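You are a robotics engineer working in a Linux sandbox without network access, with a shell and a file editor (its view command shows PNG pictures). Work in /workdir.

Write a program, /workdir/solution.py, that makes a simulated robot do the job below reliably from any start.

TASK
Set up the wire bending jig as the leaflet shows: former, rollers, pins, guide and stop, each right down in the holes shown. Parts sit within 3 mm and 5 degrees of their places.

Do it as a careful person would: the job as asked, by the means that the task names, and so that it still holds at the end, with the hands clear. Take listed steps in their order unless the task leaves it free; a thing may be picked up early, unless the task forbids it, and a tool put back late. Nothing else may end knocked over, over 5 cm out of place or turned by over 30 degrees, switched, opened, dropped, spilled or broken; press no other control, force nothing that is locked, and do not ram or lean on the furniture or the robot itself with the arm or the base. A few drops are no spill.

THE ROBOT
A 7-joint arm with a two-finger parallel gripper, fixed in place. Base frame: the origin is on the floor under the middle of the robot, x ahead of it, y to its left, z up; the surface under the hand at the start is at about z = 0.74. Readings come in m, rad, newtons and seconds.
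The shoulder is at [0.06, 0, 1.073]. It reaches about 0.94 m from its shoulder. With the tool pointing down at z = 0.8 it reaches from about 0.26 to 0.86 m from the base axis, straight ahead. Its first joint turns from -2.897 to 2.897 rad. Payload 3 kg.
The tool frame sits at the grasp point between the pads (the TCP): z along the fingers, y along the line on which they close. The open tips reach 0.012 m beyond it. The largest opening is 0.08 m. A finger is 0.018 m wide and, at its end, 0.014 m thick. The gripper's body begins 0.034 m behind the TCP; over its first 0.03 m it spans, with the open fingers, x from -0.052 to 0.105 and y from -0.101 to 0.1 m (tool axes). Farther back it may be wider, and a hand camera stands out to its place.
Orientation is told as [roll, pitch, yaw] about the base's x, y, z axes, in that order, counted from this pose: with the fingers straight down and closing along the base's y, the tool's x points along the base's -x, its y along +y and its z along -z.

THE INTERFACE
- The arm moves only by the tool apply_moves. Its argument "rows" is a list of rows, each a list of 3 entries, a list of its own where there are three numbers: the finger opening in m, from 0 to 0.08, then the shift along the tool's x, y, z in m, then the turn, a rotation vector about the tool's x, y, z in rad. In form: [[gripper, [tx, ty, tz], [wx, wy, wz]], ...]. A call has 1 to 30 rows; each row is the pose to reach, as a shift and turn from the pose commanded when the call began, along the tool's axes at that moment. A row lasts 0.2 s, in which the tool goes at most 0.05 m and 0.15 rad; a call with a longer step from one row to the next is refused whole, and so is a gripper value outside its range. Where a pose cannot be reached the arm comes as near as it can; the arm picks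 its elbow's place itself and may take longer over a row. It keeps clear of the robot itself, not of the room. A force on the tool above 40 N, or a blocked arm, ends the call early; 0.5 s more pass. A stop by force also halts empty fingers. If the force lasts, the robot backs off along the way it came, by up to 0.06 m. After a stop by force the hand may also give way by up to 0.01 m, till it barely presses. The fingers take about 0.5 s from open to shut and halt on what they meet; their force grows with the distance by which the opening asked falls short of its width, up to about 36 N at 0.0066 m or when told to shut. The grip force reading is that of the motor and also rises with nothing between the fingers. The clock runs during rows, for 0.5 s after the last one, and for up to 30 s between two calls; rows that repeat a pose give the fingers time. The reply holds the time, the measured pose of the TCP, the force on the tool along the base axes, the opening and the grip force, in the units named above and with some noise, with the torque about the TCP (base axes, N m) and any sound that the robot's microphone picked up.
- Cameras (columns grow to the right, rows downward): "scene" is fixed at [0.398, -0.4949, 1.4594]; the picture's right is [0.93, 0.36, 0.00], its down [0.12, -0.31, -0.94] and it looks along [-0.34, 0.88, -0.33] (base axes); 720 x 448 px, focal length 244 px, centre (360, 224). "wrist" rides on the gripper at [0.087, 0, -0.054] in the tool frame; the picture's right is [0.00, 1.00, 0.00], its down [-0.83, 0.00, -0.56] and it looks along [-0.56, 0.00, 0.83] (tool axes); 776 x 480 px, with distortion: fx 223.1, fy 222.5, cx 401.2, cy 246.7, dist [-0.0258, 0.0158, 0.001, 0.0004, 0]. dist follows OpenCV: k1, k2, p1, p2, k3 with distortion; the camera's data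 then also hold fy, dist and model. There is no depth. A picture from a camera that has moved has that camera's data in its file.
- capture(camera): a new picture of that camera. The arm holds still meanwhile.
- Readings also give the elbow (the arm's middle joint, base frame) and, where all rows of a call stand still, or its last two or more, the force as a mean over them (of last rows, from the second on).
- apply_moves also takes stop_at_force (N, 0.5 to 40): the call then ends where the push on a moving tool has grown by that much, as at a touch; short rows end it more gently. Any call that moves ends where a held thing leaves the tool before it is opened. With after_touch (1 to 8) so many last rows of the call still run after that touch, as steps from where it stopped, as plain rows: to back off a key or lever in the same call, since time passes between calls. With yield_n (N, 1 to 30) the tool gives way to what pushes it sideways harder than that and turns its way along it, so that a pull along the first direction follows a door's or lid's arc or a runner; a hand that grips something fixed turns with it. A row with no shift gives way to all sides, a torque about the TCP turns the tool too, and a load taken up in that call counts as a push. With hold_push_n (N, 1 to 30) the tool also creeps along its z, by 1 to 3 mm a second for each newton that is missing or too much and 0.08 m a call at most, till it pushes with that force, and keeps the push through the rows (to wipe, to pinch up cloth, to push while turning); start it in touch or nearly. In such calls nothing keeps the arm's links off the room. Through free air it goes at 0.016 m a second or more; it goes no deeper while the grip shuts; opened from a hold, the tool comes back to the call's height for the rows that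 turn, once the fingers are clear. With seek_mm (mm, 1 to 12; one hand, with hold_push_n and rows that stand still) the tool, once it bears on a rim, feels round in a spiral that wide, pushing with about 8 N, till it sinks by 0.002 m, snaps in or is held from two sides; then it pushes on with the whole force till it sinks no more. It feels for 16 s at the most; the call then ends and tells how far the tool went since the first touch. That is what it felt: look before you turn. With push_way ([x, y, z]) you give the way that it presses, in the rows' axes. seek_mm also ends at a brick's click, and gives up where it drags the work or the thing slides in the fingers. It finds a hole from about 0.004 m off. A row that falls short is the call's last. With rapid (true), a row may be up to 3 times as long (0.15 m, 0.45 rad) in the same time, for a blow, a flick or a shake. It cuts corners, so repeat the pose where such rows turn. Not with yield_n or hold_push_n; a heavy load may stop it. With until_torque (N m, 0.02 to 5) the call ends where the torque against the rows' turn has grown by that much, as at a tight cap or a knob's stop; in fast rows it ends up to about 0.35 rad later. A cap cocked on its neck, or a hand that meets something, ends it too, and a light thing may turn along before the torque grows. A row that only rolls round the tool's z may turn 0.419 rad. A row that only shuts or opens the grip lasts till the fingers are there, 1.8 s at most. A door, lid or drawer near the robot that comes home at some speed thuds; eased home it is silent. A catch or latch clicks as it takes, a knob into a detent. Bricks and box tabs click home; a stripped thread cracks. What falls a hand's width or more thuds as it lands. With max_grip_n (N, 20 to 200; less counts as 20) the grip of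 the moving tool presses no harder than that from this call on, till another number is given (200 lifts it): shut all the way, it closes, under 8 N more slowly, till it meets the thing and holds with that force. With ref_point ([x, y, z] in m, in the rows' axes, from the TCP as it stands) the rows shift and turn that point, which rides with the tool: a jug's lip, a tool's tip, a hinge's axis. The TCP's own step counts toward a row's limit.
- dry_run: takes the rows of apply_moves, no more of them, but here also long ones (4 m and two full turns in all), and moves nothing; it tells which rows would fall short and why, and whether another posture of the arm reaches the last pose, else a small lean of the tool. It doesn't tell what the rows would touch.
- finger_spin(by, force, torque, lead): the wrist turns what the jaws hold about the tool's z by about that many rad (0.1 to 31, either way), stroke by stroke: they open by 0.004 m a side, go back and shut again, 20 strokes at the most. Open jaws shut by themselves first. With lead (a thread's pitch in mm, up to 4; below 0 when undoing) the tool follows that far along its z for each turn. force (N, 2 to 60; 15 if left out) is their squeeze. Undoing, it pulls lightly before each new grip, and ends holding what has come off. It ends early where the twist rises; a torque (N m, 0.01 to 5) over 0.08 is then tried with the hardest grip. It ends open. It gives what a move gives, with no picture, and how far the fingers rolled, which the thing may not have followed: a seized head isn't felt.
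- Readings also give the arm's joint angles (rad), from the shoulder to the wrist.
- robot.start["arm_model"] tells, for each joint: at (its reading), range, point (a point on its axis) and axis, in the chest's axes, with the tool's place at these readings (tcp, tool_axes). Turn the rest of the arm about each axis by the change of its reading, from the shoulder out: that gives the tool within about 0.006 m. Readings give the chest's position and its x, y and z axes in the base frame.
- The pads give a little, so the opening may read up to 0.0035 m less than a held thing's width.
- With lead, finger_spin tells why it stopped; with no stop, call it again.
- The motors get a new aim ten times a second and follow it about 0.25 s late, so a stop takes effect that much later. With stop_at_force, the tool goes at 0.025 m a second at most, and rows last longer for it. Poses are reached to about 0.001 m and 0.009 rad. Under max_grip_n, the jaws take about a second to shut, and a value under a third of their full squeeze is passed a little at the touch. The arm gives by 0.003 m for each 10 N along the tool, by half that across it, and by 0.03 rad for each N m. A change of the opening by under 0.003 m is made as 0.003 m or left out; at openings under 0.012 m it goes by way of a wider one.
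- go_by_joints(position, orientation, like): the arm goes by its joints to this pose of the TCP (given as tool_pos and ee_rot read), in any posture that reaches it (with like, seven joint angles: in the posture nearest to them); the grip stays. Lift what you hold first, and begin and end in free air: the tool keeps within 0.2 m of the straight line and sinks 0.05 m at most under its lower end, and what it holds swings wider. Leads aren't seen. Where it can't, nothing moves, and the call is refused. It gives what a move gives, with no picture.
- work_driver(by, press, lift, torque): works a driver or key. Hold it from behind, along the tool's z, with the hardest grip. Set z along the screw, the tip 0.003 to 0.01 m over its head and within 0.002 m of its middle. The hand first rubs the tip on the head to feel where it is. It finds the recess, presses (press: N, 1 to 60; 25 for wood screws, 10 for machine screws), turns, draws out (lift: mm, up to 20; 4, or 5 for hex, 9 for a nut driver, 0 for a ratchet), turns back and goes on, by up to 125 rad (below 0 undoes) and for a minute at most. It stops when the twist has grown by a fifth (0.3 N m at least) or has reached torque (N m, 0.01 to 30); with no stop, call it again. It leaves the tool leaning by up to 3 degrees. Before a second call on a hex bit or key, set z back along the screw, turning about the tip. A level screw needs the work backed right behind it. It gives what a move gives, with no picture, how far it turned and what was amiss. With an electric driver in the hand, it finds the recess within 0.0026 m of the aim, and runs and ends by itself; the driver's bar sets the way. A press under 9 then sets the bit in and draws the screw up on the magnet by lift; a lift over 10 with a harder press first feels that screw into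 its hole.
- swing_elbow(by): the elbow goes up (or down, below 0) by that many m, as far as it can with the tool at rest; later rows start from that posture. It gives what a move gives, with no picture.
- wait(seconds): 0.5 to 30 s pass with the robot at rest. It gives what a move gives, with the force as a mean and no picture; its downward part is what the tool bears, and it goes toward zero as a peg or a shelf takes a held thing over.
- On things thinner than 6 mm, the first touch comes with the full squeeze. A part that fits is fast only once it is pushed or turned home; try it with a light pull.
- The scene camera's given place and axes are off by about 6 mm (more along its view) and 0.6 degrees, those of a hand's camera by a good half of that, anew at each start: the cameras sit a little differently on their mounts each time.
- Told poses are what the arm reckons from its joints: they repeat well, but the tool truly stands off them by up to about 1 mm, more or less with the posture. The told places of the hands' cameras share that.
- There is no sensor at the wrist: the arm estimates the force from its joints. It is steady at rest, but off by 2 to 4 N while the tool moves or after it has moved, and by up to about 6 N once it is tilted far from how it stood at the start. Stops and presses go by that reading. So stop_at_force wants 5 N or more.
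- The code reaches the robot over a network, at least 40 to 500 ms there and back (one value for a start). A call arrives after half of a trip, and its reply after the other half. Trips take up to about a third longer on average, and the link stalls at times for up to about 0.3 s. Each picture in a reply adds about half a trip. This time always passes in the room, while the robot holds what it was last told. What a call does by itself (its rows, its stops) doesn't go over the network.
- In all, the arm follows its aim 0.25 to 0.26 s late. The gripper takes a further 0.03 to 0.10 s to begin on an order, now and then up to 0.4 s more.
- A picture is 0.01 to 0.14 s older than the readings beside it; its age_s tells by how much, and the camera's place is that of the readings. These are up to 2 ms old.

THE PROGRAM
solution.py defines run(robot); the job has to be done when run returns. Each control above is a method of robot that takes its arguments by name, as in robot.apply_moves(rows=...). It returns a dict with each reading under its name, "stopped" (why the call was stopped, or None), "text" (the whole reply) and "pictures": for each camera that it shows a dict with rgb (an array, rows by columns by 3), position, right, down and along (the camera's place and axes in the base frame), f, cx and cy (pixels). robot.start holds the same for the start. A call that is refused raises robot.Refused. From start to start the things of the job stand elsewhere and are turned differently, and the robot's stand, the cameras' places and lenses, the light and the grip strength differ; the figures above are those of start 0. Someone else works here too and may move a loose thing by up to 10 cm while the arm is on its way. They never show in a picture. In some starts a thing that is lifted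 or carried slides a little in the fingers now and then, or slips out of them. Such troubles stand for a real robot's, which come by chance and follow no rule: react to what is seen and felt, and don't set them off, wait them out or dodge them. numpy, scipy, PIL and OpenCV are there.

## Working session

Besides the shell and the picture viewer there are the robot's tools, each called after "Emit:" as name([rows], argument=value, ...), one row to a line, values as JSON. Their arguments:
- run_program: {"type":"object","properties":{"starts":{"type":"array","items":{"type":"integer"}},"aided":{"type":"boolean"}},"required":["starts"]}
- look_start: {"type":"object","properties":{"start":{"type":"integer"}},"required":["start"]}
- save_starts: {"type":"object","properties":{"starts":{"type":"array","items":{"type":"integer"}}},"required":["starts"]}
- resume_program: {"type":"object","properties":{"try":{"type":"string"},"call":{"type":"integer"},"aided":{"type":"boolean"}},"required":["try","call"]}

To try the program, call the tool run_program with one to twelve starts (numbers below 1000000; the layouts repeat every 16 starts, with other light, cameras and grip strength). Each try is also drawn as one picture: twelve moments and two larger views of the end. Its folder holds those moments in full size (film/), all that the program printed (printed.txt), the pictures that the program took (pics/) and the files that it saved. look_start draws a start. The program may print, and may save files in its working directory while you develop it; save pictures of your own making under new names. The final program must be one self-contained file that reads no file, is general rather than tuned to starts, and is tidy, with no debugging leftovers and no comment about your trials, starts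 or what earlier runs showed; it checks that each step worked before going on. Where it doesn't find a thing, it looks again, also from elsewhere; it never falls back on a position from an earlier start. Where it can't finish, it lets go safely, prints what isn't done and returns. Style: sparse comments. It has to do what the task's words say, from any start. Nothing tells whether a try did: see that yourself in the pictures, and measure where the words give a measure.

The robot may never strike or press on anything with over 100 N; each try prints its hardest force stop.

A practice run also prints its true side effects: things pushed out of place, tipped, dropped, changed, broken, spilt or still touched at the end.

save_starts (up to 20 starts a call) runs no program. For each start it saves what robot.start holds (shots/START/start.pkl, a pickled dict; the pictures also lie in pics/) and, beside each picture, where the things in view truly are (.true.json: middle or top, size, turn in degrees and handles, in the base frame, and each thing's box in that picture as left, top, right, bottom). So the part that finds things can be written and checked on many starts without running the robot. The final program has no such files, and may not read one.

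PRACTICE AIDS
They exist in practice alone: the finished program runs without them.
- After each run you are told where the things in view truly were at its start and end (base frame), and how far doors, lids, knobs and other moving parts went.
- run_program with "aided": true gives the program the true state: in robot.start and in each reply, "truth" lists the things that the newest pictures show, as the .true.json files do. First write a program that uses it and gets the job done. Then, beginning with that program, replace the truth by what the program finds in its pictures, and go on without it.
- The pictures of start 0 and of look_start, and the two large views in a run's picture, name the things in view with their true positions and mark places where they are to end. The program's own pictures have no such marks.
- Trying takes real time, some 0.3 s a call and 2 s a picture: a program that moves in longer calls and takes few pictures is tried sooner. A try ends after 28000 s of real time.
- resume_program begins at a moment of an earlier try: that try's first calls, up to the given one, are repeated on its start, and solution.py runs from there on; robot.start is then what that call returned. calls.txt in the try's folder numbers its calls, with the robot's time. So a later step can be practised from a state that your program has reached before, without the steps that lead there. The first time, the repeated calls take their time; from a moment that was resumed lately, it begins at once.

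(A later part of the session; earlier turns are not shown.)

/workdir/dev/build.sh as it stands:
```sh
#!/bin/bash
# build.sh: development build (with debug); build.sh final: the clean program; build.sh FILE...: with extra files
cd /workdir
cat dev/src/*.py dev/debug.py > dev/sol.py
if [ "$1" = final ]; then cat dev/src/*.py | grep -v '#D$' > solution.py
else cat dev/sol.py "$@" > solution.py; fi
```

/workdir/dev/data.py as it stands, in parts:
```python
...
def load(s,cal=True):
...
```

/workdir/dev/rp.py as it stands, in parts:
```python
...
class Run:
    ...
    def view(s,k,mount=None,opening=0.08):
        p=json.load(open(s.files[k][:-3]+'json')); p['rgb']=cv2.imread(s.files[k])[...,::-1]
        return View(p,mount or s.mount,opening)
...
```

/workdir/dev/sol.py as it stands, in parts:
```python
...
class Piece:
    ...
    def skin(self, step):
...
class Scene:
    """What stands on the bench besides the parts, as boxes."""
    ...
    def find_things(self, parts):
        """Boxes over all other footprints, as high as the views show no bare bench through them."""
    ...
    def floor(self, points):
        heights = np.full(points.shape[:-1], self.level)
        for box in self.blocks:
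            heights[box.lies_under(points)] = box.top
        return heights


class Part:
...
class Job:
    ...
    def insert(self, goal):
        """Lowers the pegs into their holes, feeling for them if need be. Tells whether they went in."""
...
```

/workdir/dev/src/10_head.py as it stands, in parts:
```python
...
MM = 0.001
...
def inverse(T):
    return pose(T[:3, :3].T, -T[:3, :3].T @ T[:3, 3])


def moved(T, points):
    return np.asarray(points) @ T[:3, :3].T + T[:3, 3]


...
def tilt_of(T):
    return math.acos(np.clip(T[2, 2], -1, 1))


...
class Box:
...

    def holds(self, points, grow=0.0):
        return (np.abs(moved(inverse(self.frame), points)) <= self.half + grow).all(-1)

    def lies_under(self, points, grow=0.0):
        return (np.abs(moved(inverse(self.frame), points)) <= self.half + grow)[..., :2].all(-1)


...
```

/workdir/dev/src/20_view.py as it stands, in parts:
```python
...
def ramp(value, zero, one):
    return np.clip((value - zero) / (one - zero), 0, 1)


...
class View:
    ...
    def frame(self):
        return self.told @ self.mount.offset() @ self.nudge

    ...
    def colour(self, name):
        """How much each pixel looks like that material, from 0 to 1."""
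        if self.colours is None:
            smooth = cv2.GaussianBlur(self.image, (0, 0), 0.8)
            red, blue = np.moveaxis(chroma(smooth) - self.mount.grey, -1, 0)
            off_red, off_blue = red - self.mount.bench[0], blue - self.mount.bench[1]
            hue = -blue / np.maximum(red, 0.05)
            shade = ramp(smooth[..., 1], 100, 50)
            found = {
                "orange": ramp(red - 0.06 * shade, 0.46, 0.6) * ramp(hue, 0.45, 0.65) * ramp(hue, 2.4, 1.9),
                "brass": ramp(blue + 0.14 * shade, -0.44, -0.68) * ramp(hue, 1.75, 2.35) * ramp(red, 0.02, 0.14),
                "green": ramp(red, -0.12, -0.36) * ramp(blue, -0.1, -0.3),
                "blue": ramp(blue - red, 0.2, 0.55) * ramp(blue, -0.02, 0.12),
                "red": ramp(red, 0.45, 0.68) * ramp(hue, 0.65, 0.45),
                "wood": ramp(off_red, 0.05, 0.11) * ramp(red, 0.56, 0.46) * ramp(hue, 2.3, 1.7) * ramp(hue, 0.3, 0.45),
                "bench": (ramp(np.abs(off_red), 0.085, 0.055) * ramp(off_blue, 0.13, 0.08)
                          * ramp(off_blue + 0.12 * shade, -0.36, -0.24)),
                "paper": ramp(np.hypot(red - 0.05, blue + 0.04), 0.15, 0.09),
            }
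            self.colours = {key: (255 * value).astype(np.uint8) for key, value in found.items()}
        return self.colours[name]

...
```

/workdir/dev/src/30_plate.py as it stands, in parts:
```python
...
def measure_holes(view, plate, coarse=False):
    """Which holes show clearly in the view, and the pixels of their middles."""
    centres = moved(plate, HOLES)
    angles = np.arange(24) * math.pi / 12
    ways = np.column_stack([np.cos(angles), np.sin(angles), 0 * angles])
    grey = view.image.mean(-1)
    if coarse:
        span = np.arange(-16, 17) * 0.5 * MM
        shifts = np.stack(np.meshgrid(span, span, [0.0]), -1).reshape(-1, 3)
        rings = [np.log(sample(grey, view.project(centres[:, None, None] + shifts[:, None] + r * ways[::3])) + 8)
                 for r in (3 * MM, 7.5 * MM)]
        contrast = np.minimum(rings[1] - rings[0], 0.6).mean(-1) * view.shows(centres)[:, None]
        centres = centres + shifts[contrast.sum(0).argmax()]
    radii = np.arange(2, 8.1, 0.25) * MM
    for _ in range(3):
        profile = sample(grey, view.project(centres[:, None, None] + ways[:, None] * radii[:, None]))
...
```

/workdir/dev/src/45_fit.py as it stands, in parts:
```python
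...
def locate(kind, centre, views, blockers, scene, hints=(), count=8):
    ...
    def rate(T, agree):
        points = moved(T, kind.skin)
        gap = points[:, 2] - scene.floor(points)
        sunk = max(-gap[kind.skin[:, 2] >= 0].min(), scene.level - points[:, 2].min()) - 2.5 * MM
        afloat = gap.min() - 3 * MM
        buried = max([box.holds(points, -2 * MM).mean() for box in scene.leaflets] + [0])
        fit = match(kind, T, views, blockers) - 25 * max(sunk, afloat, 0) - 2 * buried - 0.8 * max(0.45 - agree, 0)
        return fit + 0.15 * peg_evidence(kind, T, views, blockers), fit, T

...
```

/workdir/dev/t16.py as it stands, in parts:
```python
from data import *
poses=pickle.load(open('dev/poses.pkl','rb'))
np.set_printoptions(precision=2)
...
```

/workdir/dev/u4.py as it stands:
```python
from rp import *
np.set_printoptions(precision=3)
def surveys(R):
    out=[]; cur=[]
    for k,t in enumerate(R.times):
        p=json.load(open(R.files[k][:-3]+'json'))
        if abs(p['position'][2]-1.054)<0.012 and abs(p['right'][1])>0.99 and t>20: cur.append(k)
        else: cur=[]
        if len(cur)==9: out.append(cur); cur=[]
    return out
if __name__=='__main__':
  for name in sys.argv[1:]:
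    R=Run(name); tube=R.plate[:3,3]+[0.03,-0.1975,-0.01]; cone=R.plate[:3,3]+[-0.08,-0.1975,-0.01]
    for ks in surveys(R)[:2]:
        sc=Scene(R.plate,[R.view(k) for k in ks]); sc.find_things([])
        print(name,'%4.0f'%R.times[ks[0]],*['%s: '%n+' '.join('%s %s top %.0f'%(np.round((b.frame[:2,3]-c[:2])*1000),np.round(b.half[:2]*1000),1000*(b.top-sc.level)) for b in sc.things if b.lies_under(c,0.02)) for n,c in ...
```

View /workdir/v/a.png

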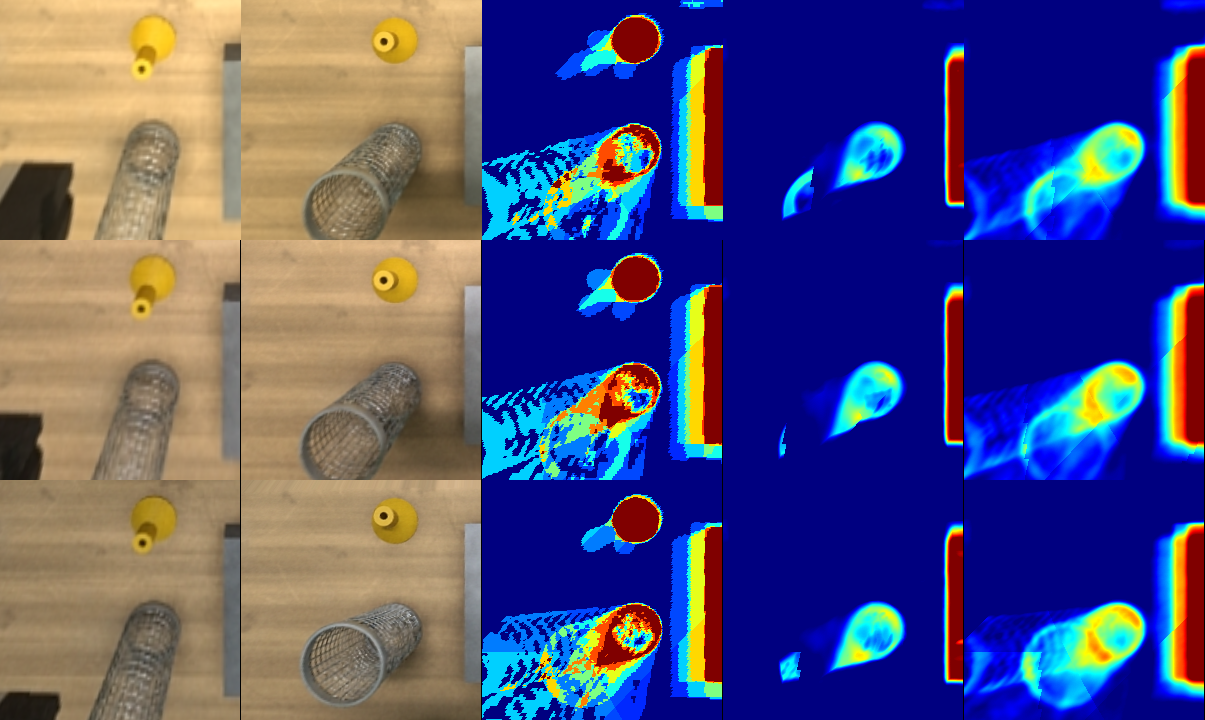

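```bash
cd /workdir && python - <<'EOF'
def sub(p,*pairs):
    s=open(p).read()
    for a,b in zip(pairs[::2],pairs[1::2]):
        assert s.count(a)==1,(p,a,s.count(a)); s=s.replace(a,b)
    open(p,'w').write(s)
open('dev/ed.py','w').write('''def sub(p,*pairs):
    p='/workdir/dev/src/'+p; s=open(p).read()
    for a,b in zip(pairs[::2],pairs[1::2]):
        if isinstance(a,tuple): a=s[s.index(a[0]):s.index(a[1],s.index(a[0]))]
        assert s.count(a)==1,(p,a,s.count(a)); s=s.replace(a,b)
    open(p,'w').write(s)
''')
import sys; sys.path.insert(0,'dev')
from ed import sub
sub('20_view.py','''            shade = ramp(smooth[..., 1], 100, 50)
''','''            shade = ramp(smooth[..., 1], 100, 50)
            veil = cv2.GaussianBlur(off_blue - off_red, (0, 0), 1.5)
''','''"bench": (ramp(np.abs(off_red), 0.085, 0.055) * ramp(off_blue, 0.13, 0.08)
''','''"bench": (ramp(np.abs(off_red), 0.085, 0.055) * ramp(veil, 0.09, 0.04)
''')
sub('30_plate.py','span = np.arange(-16, 17) * 0.5 * MM','span = np.arange(-15, 16) * 0.75 * MM')
sub('10_head.py','''    def holds(self, points, grow=0.0):
        return (np.abs(moved(inverse(self.frame), points)) <= self.half + grow).all(-1)
''','''    def depth(self, points):
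        return (self.half - np.abs(moved(inverse(self.frame), points))).min(-1)

    def holds(self, points, grow=0.0):
        return self.depth(points) >= -grow
''')
sub('45_fit.py','''        gap = points[:, 2] - scene.floor(points)
        sunk = max(-gap[kind.skin[:, 2] >= 0].min(), scene.level - points[:, 2].min()) - 2.5 * MM
        afloat = gap.min() - 3 * MM
''','''        solid = points[(kind.skin[:, 2] >= 0) | (tilt_of(T) > 0.5)]
        sunk = max(scene.level - points[:, 2].min(), *(box.depth(solid).max() for box in scene.blocks)) - 2.5 * MM
        afloat = (points[:, 2] - scene.floor(points)).min() - 3 * MM
''')
EOF
bash dev/build.sh; cat > dev/u6.py <<'EOF'
from u4 import *
def report(name,plate,vs,parts):
    sc=Scene(plate,vs); sc.find_things(parts); tube=plate[:3,3]+[0.03,-0.1975,-0.01]
    print(name,'racks',len(sc.blocks)-1,'trays',len(sc.trays),'leaf',len(sc.leaflets),'wall %.3f'%(sc.wall.frame[0,3]-0.5),'bare %.2f'%sc.bare.mean(),'tube:',*['%s %s top %.0f'%(np.round((b.frame[:2,3]-tube[:2])*1000),np.round(b.half[:2]*1000),1000*(b.top-sc.level)) for b in sc.things if b.lies_under(tube,0.02)],'| in job area:',*['%s %s %.0f'%(np.round(b.frame[:2,3]-[0,plate[1,3]],2),np.round(b.half[:2]*1000),1000*(b.top-sc.level)) for b in sc.things if -0.13<b.frame[1,3]-plate[1,3]<0.7 and b.frame[0,3]>0.3],flush=True)
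poses=pickle.load(open('dev/poses.pkl','rb'))
for name in sys.argv[1:]:
    s=int(name[-2:])%16+16; D=load(s); parts=[Part(KN[t['name']],poses[s,k]) for k,t in enumerate(D['parts'])]
    if len(name)==2: report(name,D['plate'],D['views']['survey'],parts)
    else:
        R=Run(name); report(name,R.plate,[R.view(k) for k in surveys(R)[0]],parts)
EOF
export OMP_NUM_THREADS=1; (python dev/u6.py 017_start{32,33,34,35,37} {16..23} > /tmp/a.txt 2>&1 & python dev/u6.py 017_start{40,41,42,43,46} {24..31} > /tmp/b.txt 2>&1; wait; cat /tmp/a.txt /tmp/b.txt)
```

```text
017_start32 racks 2 trays 1 leaf 4 wall 0.990 bare 0.37 tube: [ 9. -6.] [34. 46.] top 285 | in job area:
017_start33 racks 2 trays 1 leaf 3 wall 1.035 bare 0.43 tube: [  4. -10.] [35. 46.] top 262 | in job area:
017_start34 racks 2 trays 1 leaf 3 wall 0.987 bare 0.37 tube: [ 8. -5.] [34. 42.] top 288 | in job area:
017_start35 racks 2 trays 1 leaf 3 wall 0.981 bare 0.38 tube: [  3. -10.] [33. 46.] top 300 | in job area:
017_start37 racks 2 trays 1 leaf 4 wall 1.038 bare 0.42 tube: [ 4. -9.] [31. 43.] top 225 | in job area:
16 racks 2 trays 1 leaf 4 wall 0.984 bare 0.34 tube: [ 9. -6.] [34. 46.] top 292 | in job area:
17 racks 2 trays 1 leaf 4 wall 1.035 bare 0.42 tube: [  8. -10.] [33. 46.] top 225 | in job area:
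18 racks 2 trays 1 leaf 3 wall 0.987 bare 0.35 tube: [ 8. -9.] [33. 46.] top 285 | in job area:
19 racks 2 trays 1 leaf 3 wall 0.987 bare 0.37 tube: [ 9. -7.] [34. 46.] top 292 | in job area:
20 racks 2 trays 1 leaf 4 wall 1.077 bare 0.45 tube: [  3. -11.] [33. 46.] top 390 | in job area:
21 racks 2 trays 1 leaf 3 wall 1.038 bare 0.40 tube: [  5. -11.] [32. 47.] top 270 | in job area:
22 racks 2 trays 1 leaf 3 wall 0.987 bare 0.36 tube: [ 9. -6.] [34. 45.] top 292 | in job area:
23 racks 2 trays 1 leaf 4 wall 0.987 bare 0.36 tube: [10. -7.] [33. 46.] top 292 | in job area:
017_start40 racks 2 trays 1 leaf 4 wall 0.990 bare 0.37 tube: [  3. -12.] [34. 46.] top 292 | in job area:
017_start41 racks 2 trays 1 leaf 3 wall 1.035 bare 0.42 tube: [  5. -11.] [33. 46.] top 270 | in job area:
017_start42 racks 2 trays 1 leaf 3 wall 1.035 bare 0.42 tube: [  3. -10.] [34. 45.] top 247 | in job area:
017_start43 racks 2 trays 1 leaf 4 wall 0.990 bare 0.37 tube: [ 3. -9.] [34. 44.] top 292 | in job area:
017_start46 racks 2 trays 1 leaf 4 wall 1.035 bare 0.41 tube: [  5. -13.] [32. 47.] top 270 | in job area: [ 1.02 -0.09] [28. 14.] 390
24 racks 2 trays 1 leaf 4 wall 0.990 bare 0.36 tube: [10. -6.] [34. 46.] top 292 | in job area:
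25 racks 2 trays 1 leaf 3 wall 1.035 bare 0.40 tube: [  6. -12.] [32. 47.] top 262 | in job area:
26 racks 2 trays 1 leaf 4 wall 1.035 bare 0.40 tube: [  5. -13.] [33. 50.] top 270 | in job area:
27 racks 2 trays 1 leaf 4 wall 0.987 bare 0.36 tube: [ 9. -9.] [32. 47.] top 292 | in job area:
28 racks 2 trays 1 leaf 4 wall 0.990 bare 0.36 tube: [10. -6.] [34. 44.] top 292 | in job area:
29 racks 2 trays 1 leaf 3 wall 1.035 bare 0.39 tube: [  3. -11.] [34. 47.] top 252 | in job area: [1.02 0.16] [46. 14.] 390
30 racks 2 trays 1 leaf 3 wall 1.038 bare 0.39 tube: [  5. -12.] [33. 48.] top 270 | in job area: [ 1.02 -0.09] [30. 14.] 390
31 racks 2 trays 1 leaf 3 wall 1.035 bare 0.42 tube: [ 5. -7.] [39. 38.] top 262 | in job area:
```

```bash
cd /workdir && wc -l dev/src/*.py && cat dev/src/80_job.py
```

```text
  184 dev/src/10_head.py
  141 dev/src/20_view.py
  161 dev/src/30_plate.py
   95 dev/src/40_parts.py
  279 dev/src/45_fit.py
  215 dev/src/50_scene.py
  168 dev/src/60_arm.py
  299 dev/src/70_plan.py
  393 dev/src/80_job.py
 1935 total


# ---------------------------------------------------------------- the job

SLOTS = [(kind, place) for kind in KINDS for place in kind.places]
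CRUISE = 1.0
FINGERTIPS = 12 * MM
TOUCH = 8
PUSH = 12
TRIES = 10
PLATE_VIEWS = [(0.2, -1.5, 0), (0.2, 0, -0.25), (0.2, 1.5, 0), (0.19, 0, 0.35)]
SURVEYS = [[(0.42, -0.1), (0.42, 0.2), (0.42, 0.45), (0.42, 0.7),
            (0.68, 0.72), (0.68, 0.55), (0.68, 0.35), (0.68, 0.15), (0.68, -0.1)],
           [(0.55, -0.3), (0.36, -0.3), (0.46, 0.05), (0.4, 0.32), (0.34, 0.58), (0.55, 0.6), (0.55, 0.3), (0.58, 0.05)]]


def sits(kind, seat, views, blockers):
    """Whether the views show such a part right down in that seat."""
    prior = trust(kind, seat, np.eye(3), seat[:3, 3], (0.15, 0.15, 5), (0.005, 0.005, 0.01))
    T, agree = refine(kind, seat, views, blockers, (5, 3, 3), prior)
    fit = match(kind, T, views, blockers)
    aside, proud = np.linalg.norm(T[:2, 3] - seat[:2, 3]), T[2, 3] - seat[2, 3]
    dbg('sits', kind.name, 'agree %.2f fit %.2f' % (agree, fit), (T[:3, 3] - seat[:3, 3]) * 1000, 'tilt %.1f' % np.degrees(tilt_of(T)))  #D
    snap('sits', kind, T, views)  #D
    return aside < 1.8 * MM and -4 * MM < proud < 1.8 * MM and agree > 0.3 and fit > 0.7


def fit_in_hand(kind, hold, view, downs):
    """The part's pose in the tool, and its fit. downs are the ways, in the tool's axes, along which it may have slid.

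    One outline cannot tell depth or pitch, so these are kept as they were."""
    T, pads = view.tool @ hold, moved(view.tool, PAD_MIDDLE * UP)
    downs = np.array(downs) * [1, 0, 1] @ view.tool[:3, :3].T
    prior = trust(kind, T, T[:3, :3], pads, (0.1, 0.1, 0.1), (0.002, 0.002, 0.02 if kind is FORMER else 0.002), 1.5 * MM * downs)
    rated = []
    for sag in (0, 3, 6, 9, 12):
        seen, agree = refine(kind, shifted(T, sag * MM * downs.mean(0)), [view], [], (5, 3, 3), prior)
        fit = match(kind, seen, [view], [])
        rated.append((agree + 2 * fit - 25 * apart(seen, T)[0], seen, fit))
    _, seen, fit = max(rated, key=lambda entry: entry[0])
    dbg('  hand', 'score %.2f fit %.2f' % (_, fit), (seen[:3, 3] - T[:3, 3]) @ view.tool[:3, :3] * 1000, rotvec(T[:3, :3].T @ seen[:3, :3]), 'width %.1f' % (view.opening * 1000))  #D
    snap('hand', kind, seen, [view])  #D
    return inverse(view.tool) @ seen, fit


class Job:
    def __init__(self, robot):
        self.arm = Arm(robot)
        self.chance = np.random.default_rng(0)
        self.plate = self.scene = None
        self.parts = []
        self.seated = [None] * len(SLOTS)
        self.carried = self.grip = None
        self.failed_picks = []
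        self.inspected = False

    @property
    def loose(self):
        return [part for part in self.parts if part not in self.seated]

    def seat(self, slot):
        return self.plate @ SLOTS[slot][1]

    def planner(self, without=None):
        return Planner(self.arm.chain, self.scene, [part for part in self.parts if part is not without], self.chance)

    def blockers(self, without):
        return self.scene.blockers + [box for part in self.parts if part is not without for box in part.boxes]

    # ---- going places

    def go(self, goal, **options):
        reason = self.arm.go(goal, **options)
        if reason:
            raise Retry(reason)

    def travel(self, goal):
        """Goes round all that is known to stand in the way."""
        arm, boxes = self.arm, hand_boxes(self.arm.width)
        if self.carried:
            boxes = boxes + [Box(self.grip.hold @ box.frame, box.half, 8 * MM) for box in self.carried.kind.boxes]
        for _ in range(3):
            arm.raise_elbow()
            way = self.planner(self.carried).route(arm.aim, arm.joints, goal, boxes)
            if way is None:
                dbg('no way', goal[:3, 3], goal[:3, 2], arm.joints)  #D
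                raise Retry("there is no clear way")
            way = thinned(arm.aim, way, (20 if self.carried else 35) * MM)
            for stretch in np.array_split(way, math.ceil(len(way) / 16)):
                reason = arm.follow(stretch)
                if reason:
                    break
                arm.raise_elbow()
            if reason != FELL_SHORT:
                break
        if reason:
            raise Retry(reason)

    def cruise(self, x, y):
        """Goes to a spot high over the bench, with the hand down and open."""
        arm, goal = self.arm, pose(TOOL_DOWN, [*unit(np.array([x, y])) * np.clip(math.hypot(x, y), 0.45, 0.78), CRUISE])
        below = CRUISE - arm.aim[2, 3]
        if below > 10 * MM and self.scene:
            self.travel(goal)
        elif below > 10 * MM:
            self.go(shifted(arm.aim, below * UP))
        reason = arm.go(goal, 45 * MM, opening=WIDEST)
        if reason not in (None, FELL_SHORT):
            raise Retry(reason)
        arm.raise_elbow()

    # ---- looking

    def meet_plate(self):
        """Finds the plate, and learns the camera's true place and colours from it."""
        arm = self.arm
        plate, count = find_plate(arm.look())
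        for y in (-0.1, 0.25, -0.45, 0.55):
            if count < 30:
                self.cruise(0.5, y)
                plate, count = find_plate(arm.look())
        if count < 30:
            raise Retry("the plate is not to be seen")
        self.cruise(*plate[:2, 3])
        views = []
        for distance, yaw, pitch in PLATE_VIEWS:
            self.go(viewpoint(arm.mount.told, plate[:3, 3], distance, yaw, pitch, 0.35), step=40 * MM)
            views.append(arm.look())
        plate = calibrate(views, plate, arm.mount, 50 * MM)
        learn_colours(views, plate, arm.mount)
        dbg('plate', plate[:3, 3] * 1000, arm.mount.error * 1000)  #D
        plate[2, 3] = self.feel_height(plate)
        self.plate = calibrate(views, plate, arm.mount, 0.05 * MM)
        dbg('plate', self.plate[:3, 3] * 1000, arm.mount.error * 1000)  #D

    def feel_height(self, plate):
        """The height of the plate's top, by a light touch of the fingertips."""
        spot = pose(TOOL_DOWN, moved(plate, [PITCH / 2, PITCH / 2, FINGERTIPS]))
        self.go(shifted(spot, 50 * MM * UP), opening=0.015)
        self.go(shifted(spot, 10 * MM * UP), step=10 * MM)
        touched = self.arm.shift(-20 * MM * UP, 1.2 * MM, stop_at_force=TOUCH)
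        height = self.arm.tool[2, 3] - FINGERTIPS
        self.go(shifted(spot, 60 * MM * UP))
        if not touched or abs(height - plate[2, 3]) > 7 * MM:
            raise Retry("the plate is not where it was seen")
        return height

    def survey(self):
        """Maps the bench and finds the parts that are not yet seated, from more places if some are missing."""
        views, seated = [], [part for part in self.seated if part]
        kinds = [kind for kind in KINDS if sum(part.kind is kind for part in seated) < len(kind.places)]
        for spots, least_fit in zip(SURVEYS, (0.6, 0.35)):
            for x, y in spots:
                self.cruise(x, self.plate[1, 3] + y)
                views.append(self.arm.look())
            scene, parts = Scene(self.plate, views), list(seated)
            for found in find_parts(scene, views, kinds, least_fit) if kinds else []:
                same = [np.linalg.norm(part.centre - found.centre) for part in parts if part.kind is found.kind]
                if len(same) < len(found.kind.places) and min(same + [1]) > 12 * MM:
                    parts.append(found)
            scene.find_things(parts)
            self.scene, self.parts = scene, parts
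            dbg('survey', [(p.kind.name, p.centre.round(3).tolist(), round(np.degrees(tilt_of(p.T)))) for p in self.loose])  #D
            if len(parts) == len(SLOTS):
                break

    def look_round(self, point):
        views = []
        for tool in self.planner().viewpoints(point, self.arm.mount.told, self.arm.joints):
            self.travel(tool)
            if self.arm.opening < WIDEST:
                self.arm.grip(WIDEST)
            views.append(self.arm.look())
        if len(views) < 2:
            raise Retry("there is no room to look from")
        return views

    def examine(self, part):
        """Measures the part from near by, and makes sure that its neighbours are still where they were."""
        views = self.look_round(part.centre)
        T, fit = locate(part.kind, part.centre, views, self.blockers(part), self.scene, [part.T])
        dbg('examine', part.kind.name, 'fit %.2f' % fit, T is not None and (T[:3, 3] * 1000, 'tilt %.1f' % np.degrees(tilt_of(T))))  #D
        T is None or snap('examine', part.kind, T, views)  #D
        if fit < 0.7:
            raise Retry(f"the {part.kind.name} is not where it was")
        part.T = T
        for other in self.loose:
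            foreseen, found, _ = np.sum([overlap(other.kind, other.T, view, self.blockers(other)) for view in views], 0)
            if foreseen > 300 and found < 0.4 * foreseen:
                dbg('other', other.kind.name, foreseen, found)  #D
                snap('other', other.kind, other.T, views)  #D
                raise Retry(f"a {other.kind.name} is not where it was")
        self.book(part, views)

    def book(self, part, views):
        """Notes the part as seated if it is seen to sit in a free place of its kind."""
        for slot, (kind, _) in enumerate(SLOTS):
            near = kind is part.kind and not self.seated[slot] and apart(part.T, self.seat(slot))[0] < 7 * MM
            if near and sits(kind, self.seat(slot), views, self.blockers(part)):
                part.T, self.seated[slot] = self.seat(slot), part

    def look_in_hand(self):
        kind, view = self.carried.kind, self.arm.look()
        hold, fit = fit_in_hand(kind, self.grip.hold, view, [-self.grip.tool[2, :3], -view.tool[2, :3]])
        if fit < 0.45:
            raise Retry(f"the {kind.name} is not in the fingers as it should be")
        self.grip = self.grip._replace(hold=hold, tool=view.tool)
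        return view

    def inspect(self):
        """Looks the seated parts over, and counts as loose any that is not right down in its place."""
        views = []
        for distance, yaw, pitch in PLATE_VIEWS:
            tool = viewpoint(self.arm.mount.told, self.plate[:3, 3] + 15 * MM * UP, distance, yaw, pitch, 0.35)
            self.travel(tool)
            self.arm.grip(WIDEST)
            views.append(self.arm.look())
        for slot, part in enumerate(self.seated):
            if part and not sits(part.kind, self.seat(slot), views, self.blockers(part)):
                self.seated[slot] = None
        self.inspected = True

    # ---- handling

    def take(self, part, pick):
        arm, kind = self.arm, part.kind
        arm.grip(pick.opening)
        self.failed_picks.append(pick.tool)
        self.inspected = False
        self.travel(backed(pick.tool, BACK_OFF))
        view, way_out = arm.look(), arm.aim
        prior = trust(kind, part.T, np.eye(3), part.centre, (0.25, 0.25, 0.1), (0.003, 0.003, 0.005))
        T, agree = refine(kind, part.T, [view], self.blockers(part), (4, 3, 3), prior)
        fit = match(kind, T, [view], self.blockers(part))
        dbg('last look', 'agree %.2f fit %.2f' % (agree, fit), (T[:3, 3] - part.T[:3, 3]) * 1000)  #D
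        snap('last', kind, T, [view])  #D
        if fit < 0.55 or apart(T, part.T)[0] > 3 * MM:
            raise Retry(f"the {kind.name} is not where it was")
        tool = shifted(pick.tool, moved(T, kind.middle) - part.centre)
        reason = arm.go(tool, 4 * MM, stop_at_force=TOUCH) or arm.trim(tool)
        hold = squared(inverse(arm.tool) @ T, pick.handle)
        reason = reason or arm.grip(0)
        dbg('closed', reason, 'width %.1f/%.1f' % (arm.width * 1000, pick.handle.width), arm.reading['grasp_force'], arm.reading['ft_force'], (arm.tool[:3, 3] - tool[:3, 3]) * 1000)  #D
        if reason or abs(arm.width / MM - pick.handle.width + 0.5) > 3:
            arm.grip(pick.opening)
            arm.go(way_out, 8 * MM)
            raise Retry(reason or f"the fingers did not shut well on the {kind.name}")
        self.failed_picks.pop()
        self.carried, self.grip = part, pick._replace(cost=0.0, hold=hold)
        self.go(shifted(arm.aim, BACK_OFF * UP), step=5 * MM)
        self.look_in_hand()

    def insert(self, goal):
        """Lowers the pegs into their holes, feeling for them if need be. Tells whether they went in."""
        arm, planned = self.arm, goal @ inverse(self.grip.hold)
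        self.travel(shifted(planned, (PEG_LENGTH + 45 * MM) * UP))
        self.go(shifted(planned, (PEG_LENGTH + 16 * MM) * UP), step=6 * MM)
        view = self.look_in_hand()
        goal = self.carried.kind.nearest_alike(goal, planned @ self.grip.hold)
        told = view.frame
        align(view, self.plate)
        tool = told @ inverse(view.frame) @ goal @ inverse(self.grip.hold)
        distance, angle = apart(tool, planned)
        if distance < 3 * MM and angle < 0.05:
            for height in (8 * MM, 4 * MM):
                arm.trim(shifted(tool, (PEG_LENGTH + height) * UP))
                dbg('trim', (arm.tool[:3, 3] - tool[:3, 3]) * 1000, rotvec(arm.tool[:3, :3] @ tool[:3, :3].T))  #D
            reason = arm.shift(-(PEG_LENGTH + 12 * MM) * UP, 1.5 * MM, stop_at_force=PUSH)
            first = arm.tool[2, 3]
            dbg('insert', self.carried.kind.name, reason and reason[:30], (arm.tool[:3, 3] - tool[:3, 3]) * 1000, arm.reading['ft_force'])  #D
            if first - tool[2, 3] > 2 * MM:
                arm.follow([arm.aim] * 4, hold_push_n=PUSH, seek_mm=4, push_way=(-UP @ arm.aim[:3, :3]).tolist())
                dbg('SEEK', (arm.tool[:3, 3] - tool[:3, 3]) * 1000, arm.reading['ft_force'], arm.reading['stopped'])  #D
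            if arm.tool[2, 3] < max(tool[2, 3] + 6 * MM, first - 4 * MM):
                return True
        self.go(shifted(arm.aim, 25 * MM * UP), step=5 * MM)
        return False

    def lay_down(self, goal):
        tool = goal @ inverse(self.grip.hold)
        self.travel(shifted(tool, BACK_OFF * UP))
        self.arm.go(shifted(tool, -3 * MM * UP), 2.5 * MM, stop_at_force=6)
        dbg('laid', (self.arm.tool[:3, 3] - tool[:3, 3]) * 1000, self.arm.reading['ft_force'])  #D
        return True

    def release(self):
        arm = self.arm
        self.carried.T = arm.tool @ self.grip.hold
        self.carried = None
        arm.grip(arm.width + RELEASE_PLAY)
        self.go(backed(arm.aim, BACK_OFF), step=8 * MM)

    def deliver(self, way, seat):
        """Sets the part down as planned, or elsewhere if that no longer suits the way it lies in the fingers."""
        kind, planner = self.carried.kind, self.planner(self.carried)
        for _ in range(3):
            goal = kind.nearest_alike(way.goal, way.goal @ inverse(way.pick.hold) @ self.grip.hold)
            tool, opening = goal @ inverse(self.grip.hold), self.arm.width + RELEASE_PLAY
            if np.isinf(planner.rate(tool[None], np.array([opening]), 2.5 * MM)[0]):
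                way = planner.transfer(kind, [self.grip], seat)
                dbg('replan', way and (way.cost, way.goal[:3, 3]))  #D
                if not way:
                    break
                goal = way.goal
            if self.insert(goal) if way.seats else self.lay_down(goal):
                return self.release()
        raise Retry(f"the {kind.name} does not go into its place")

    def advance(self, slot, tries):
        """Brings a part into that place or a step nearer to it, or clears away one that lies there."""
        kind, seat = SLOTS[slot][0], self.seat(slot)
        spares = [part for part in self.loose if part.kind is kind]
        if not spares:
            raise Retry(f"no {kind.name} is to be seen")
        part = min(spares, key=lambda part: np.linalg.norm(part.centre - seat[:3, 3]))
        for other in self.loose:
            if other is not part and slack(seat, kind.boxes, other.boxes)[0] < -3 * MM:
                part, kind, seat = other, other.kind, None
                break
        self.examine(part)
        if part in self.seated:
            return
        planner = self.planner(part)
        for source in (planner.picks, planner.askew_picks, planner.askew_picks):
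            picks = [pick for pick in source(kind, part.T)
                     if all(np.greater(apart(pick.tool, tool), (5 * MM, 0.2)).any() for tool in self.failed_picks)]
            way = planner.transfer(kind, picks, seat, tries * REGRIP_COST)
            if way:
                dbg('PLAN', kind.name, source.__name__, 'cost %.2f' % way.cost, tuple(way.pick.handle), 'z', way.pick.tool[:3, 2], 'goal', way.goal[:3, 3], 'tilt %.0f' % np.degrees(tilt_of(way.goal)), way.seats, 'z', (way.goal @ inverse(way.pick.hold))[:3, 2])  #D
                self.take(part, way.pick)
                self.deliver(way, seat)
                return self.book(part, [self.arm.look()])
        self.failed_picks = []
        raise Retry(f"the {kind.name} cannot be reached")

    def empty_hand(self):
        """Leaves a part that is still held on the open bench, or failing that on what is under it."""
        arm = self.arm
        if self.carried and arm.width < 8 * MM:
            self.carried = None
            arm.shift(30 * MM * UP)
        if self.carried:
            way = self.planner(self.carried).transfer(self.carried.kind, [self.grip], None)
            try:
                if not way:
                    raise Retry("there is no room on the bench")
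                self.lay_down(way.goal)
            except Retry:
                arm.shift((self.scene.level - arm.aim[2, 3]) * UP, 2.5 * MM, stop_at_force=6)
            self.release()

    def work(self):
        tries, fresh = [0] * len(SLOTS), False
        for _ in range(TRIES * len(SLOTS)):
            todo = [slot for slot in range(len(SLOTS)) if not self.seated[slot] and tries[slot] < TRIES]
            if self.inspected and not todo:
                break
            if self.arm.reading['t'] > DEBUG.get('limit', 1900): return  #D
            try:
                self.empty_hand()
                if self.plate is None:
                    self.meet_plate()
                if not fresh:
                    self.survey()
                fresh = True
                if todo:
                    tries[todo[0]] += 1
                    self.advance(todo[0], tries[todo[0]])
                else:
                    self.inspect()
            except Retry as trouble:
                print(f"Looking again: {str(trouble)[:70]}")
                dbg('RETRY', trouble)  #D
                fresh = False

    def finish(self):
        """Leaves the hand empty and clear of everything, and tells what is not done."""
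        try:
            self.empty_hand()
            self.cruise(0.45, self.arm.aim[1, 3])
        except Retry as trouble:
            print(f"Could not park the arm: {trouble}")
        missing = [kind.name for (kind, _), part in zip(SLOTS, self.seated) if not part]
        print(f"Not done: {', '.join(missing)}" if missing else "The jig is set up.")


def run(robot):
    job = Job(robot)
    DEBUG['job'] = job  #D
    try:
        job.work()
    finally:
        job.finish()
```

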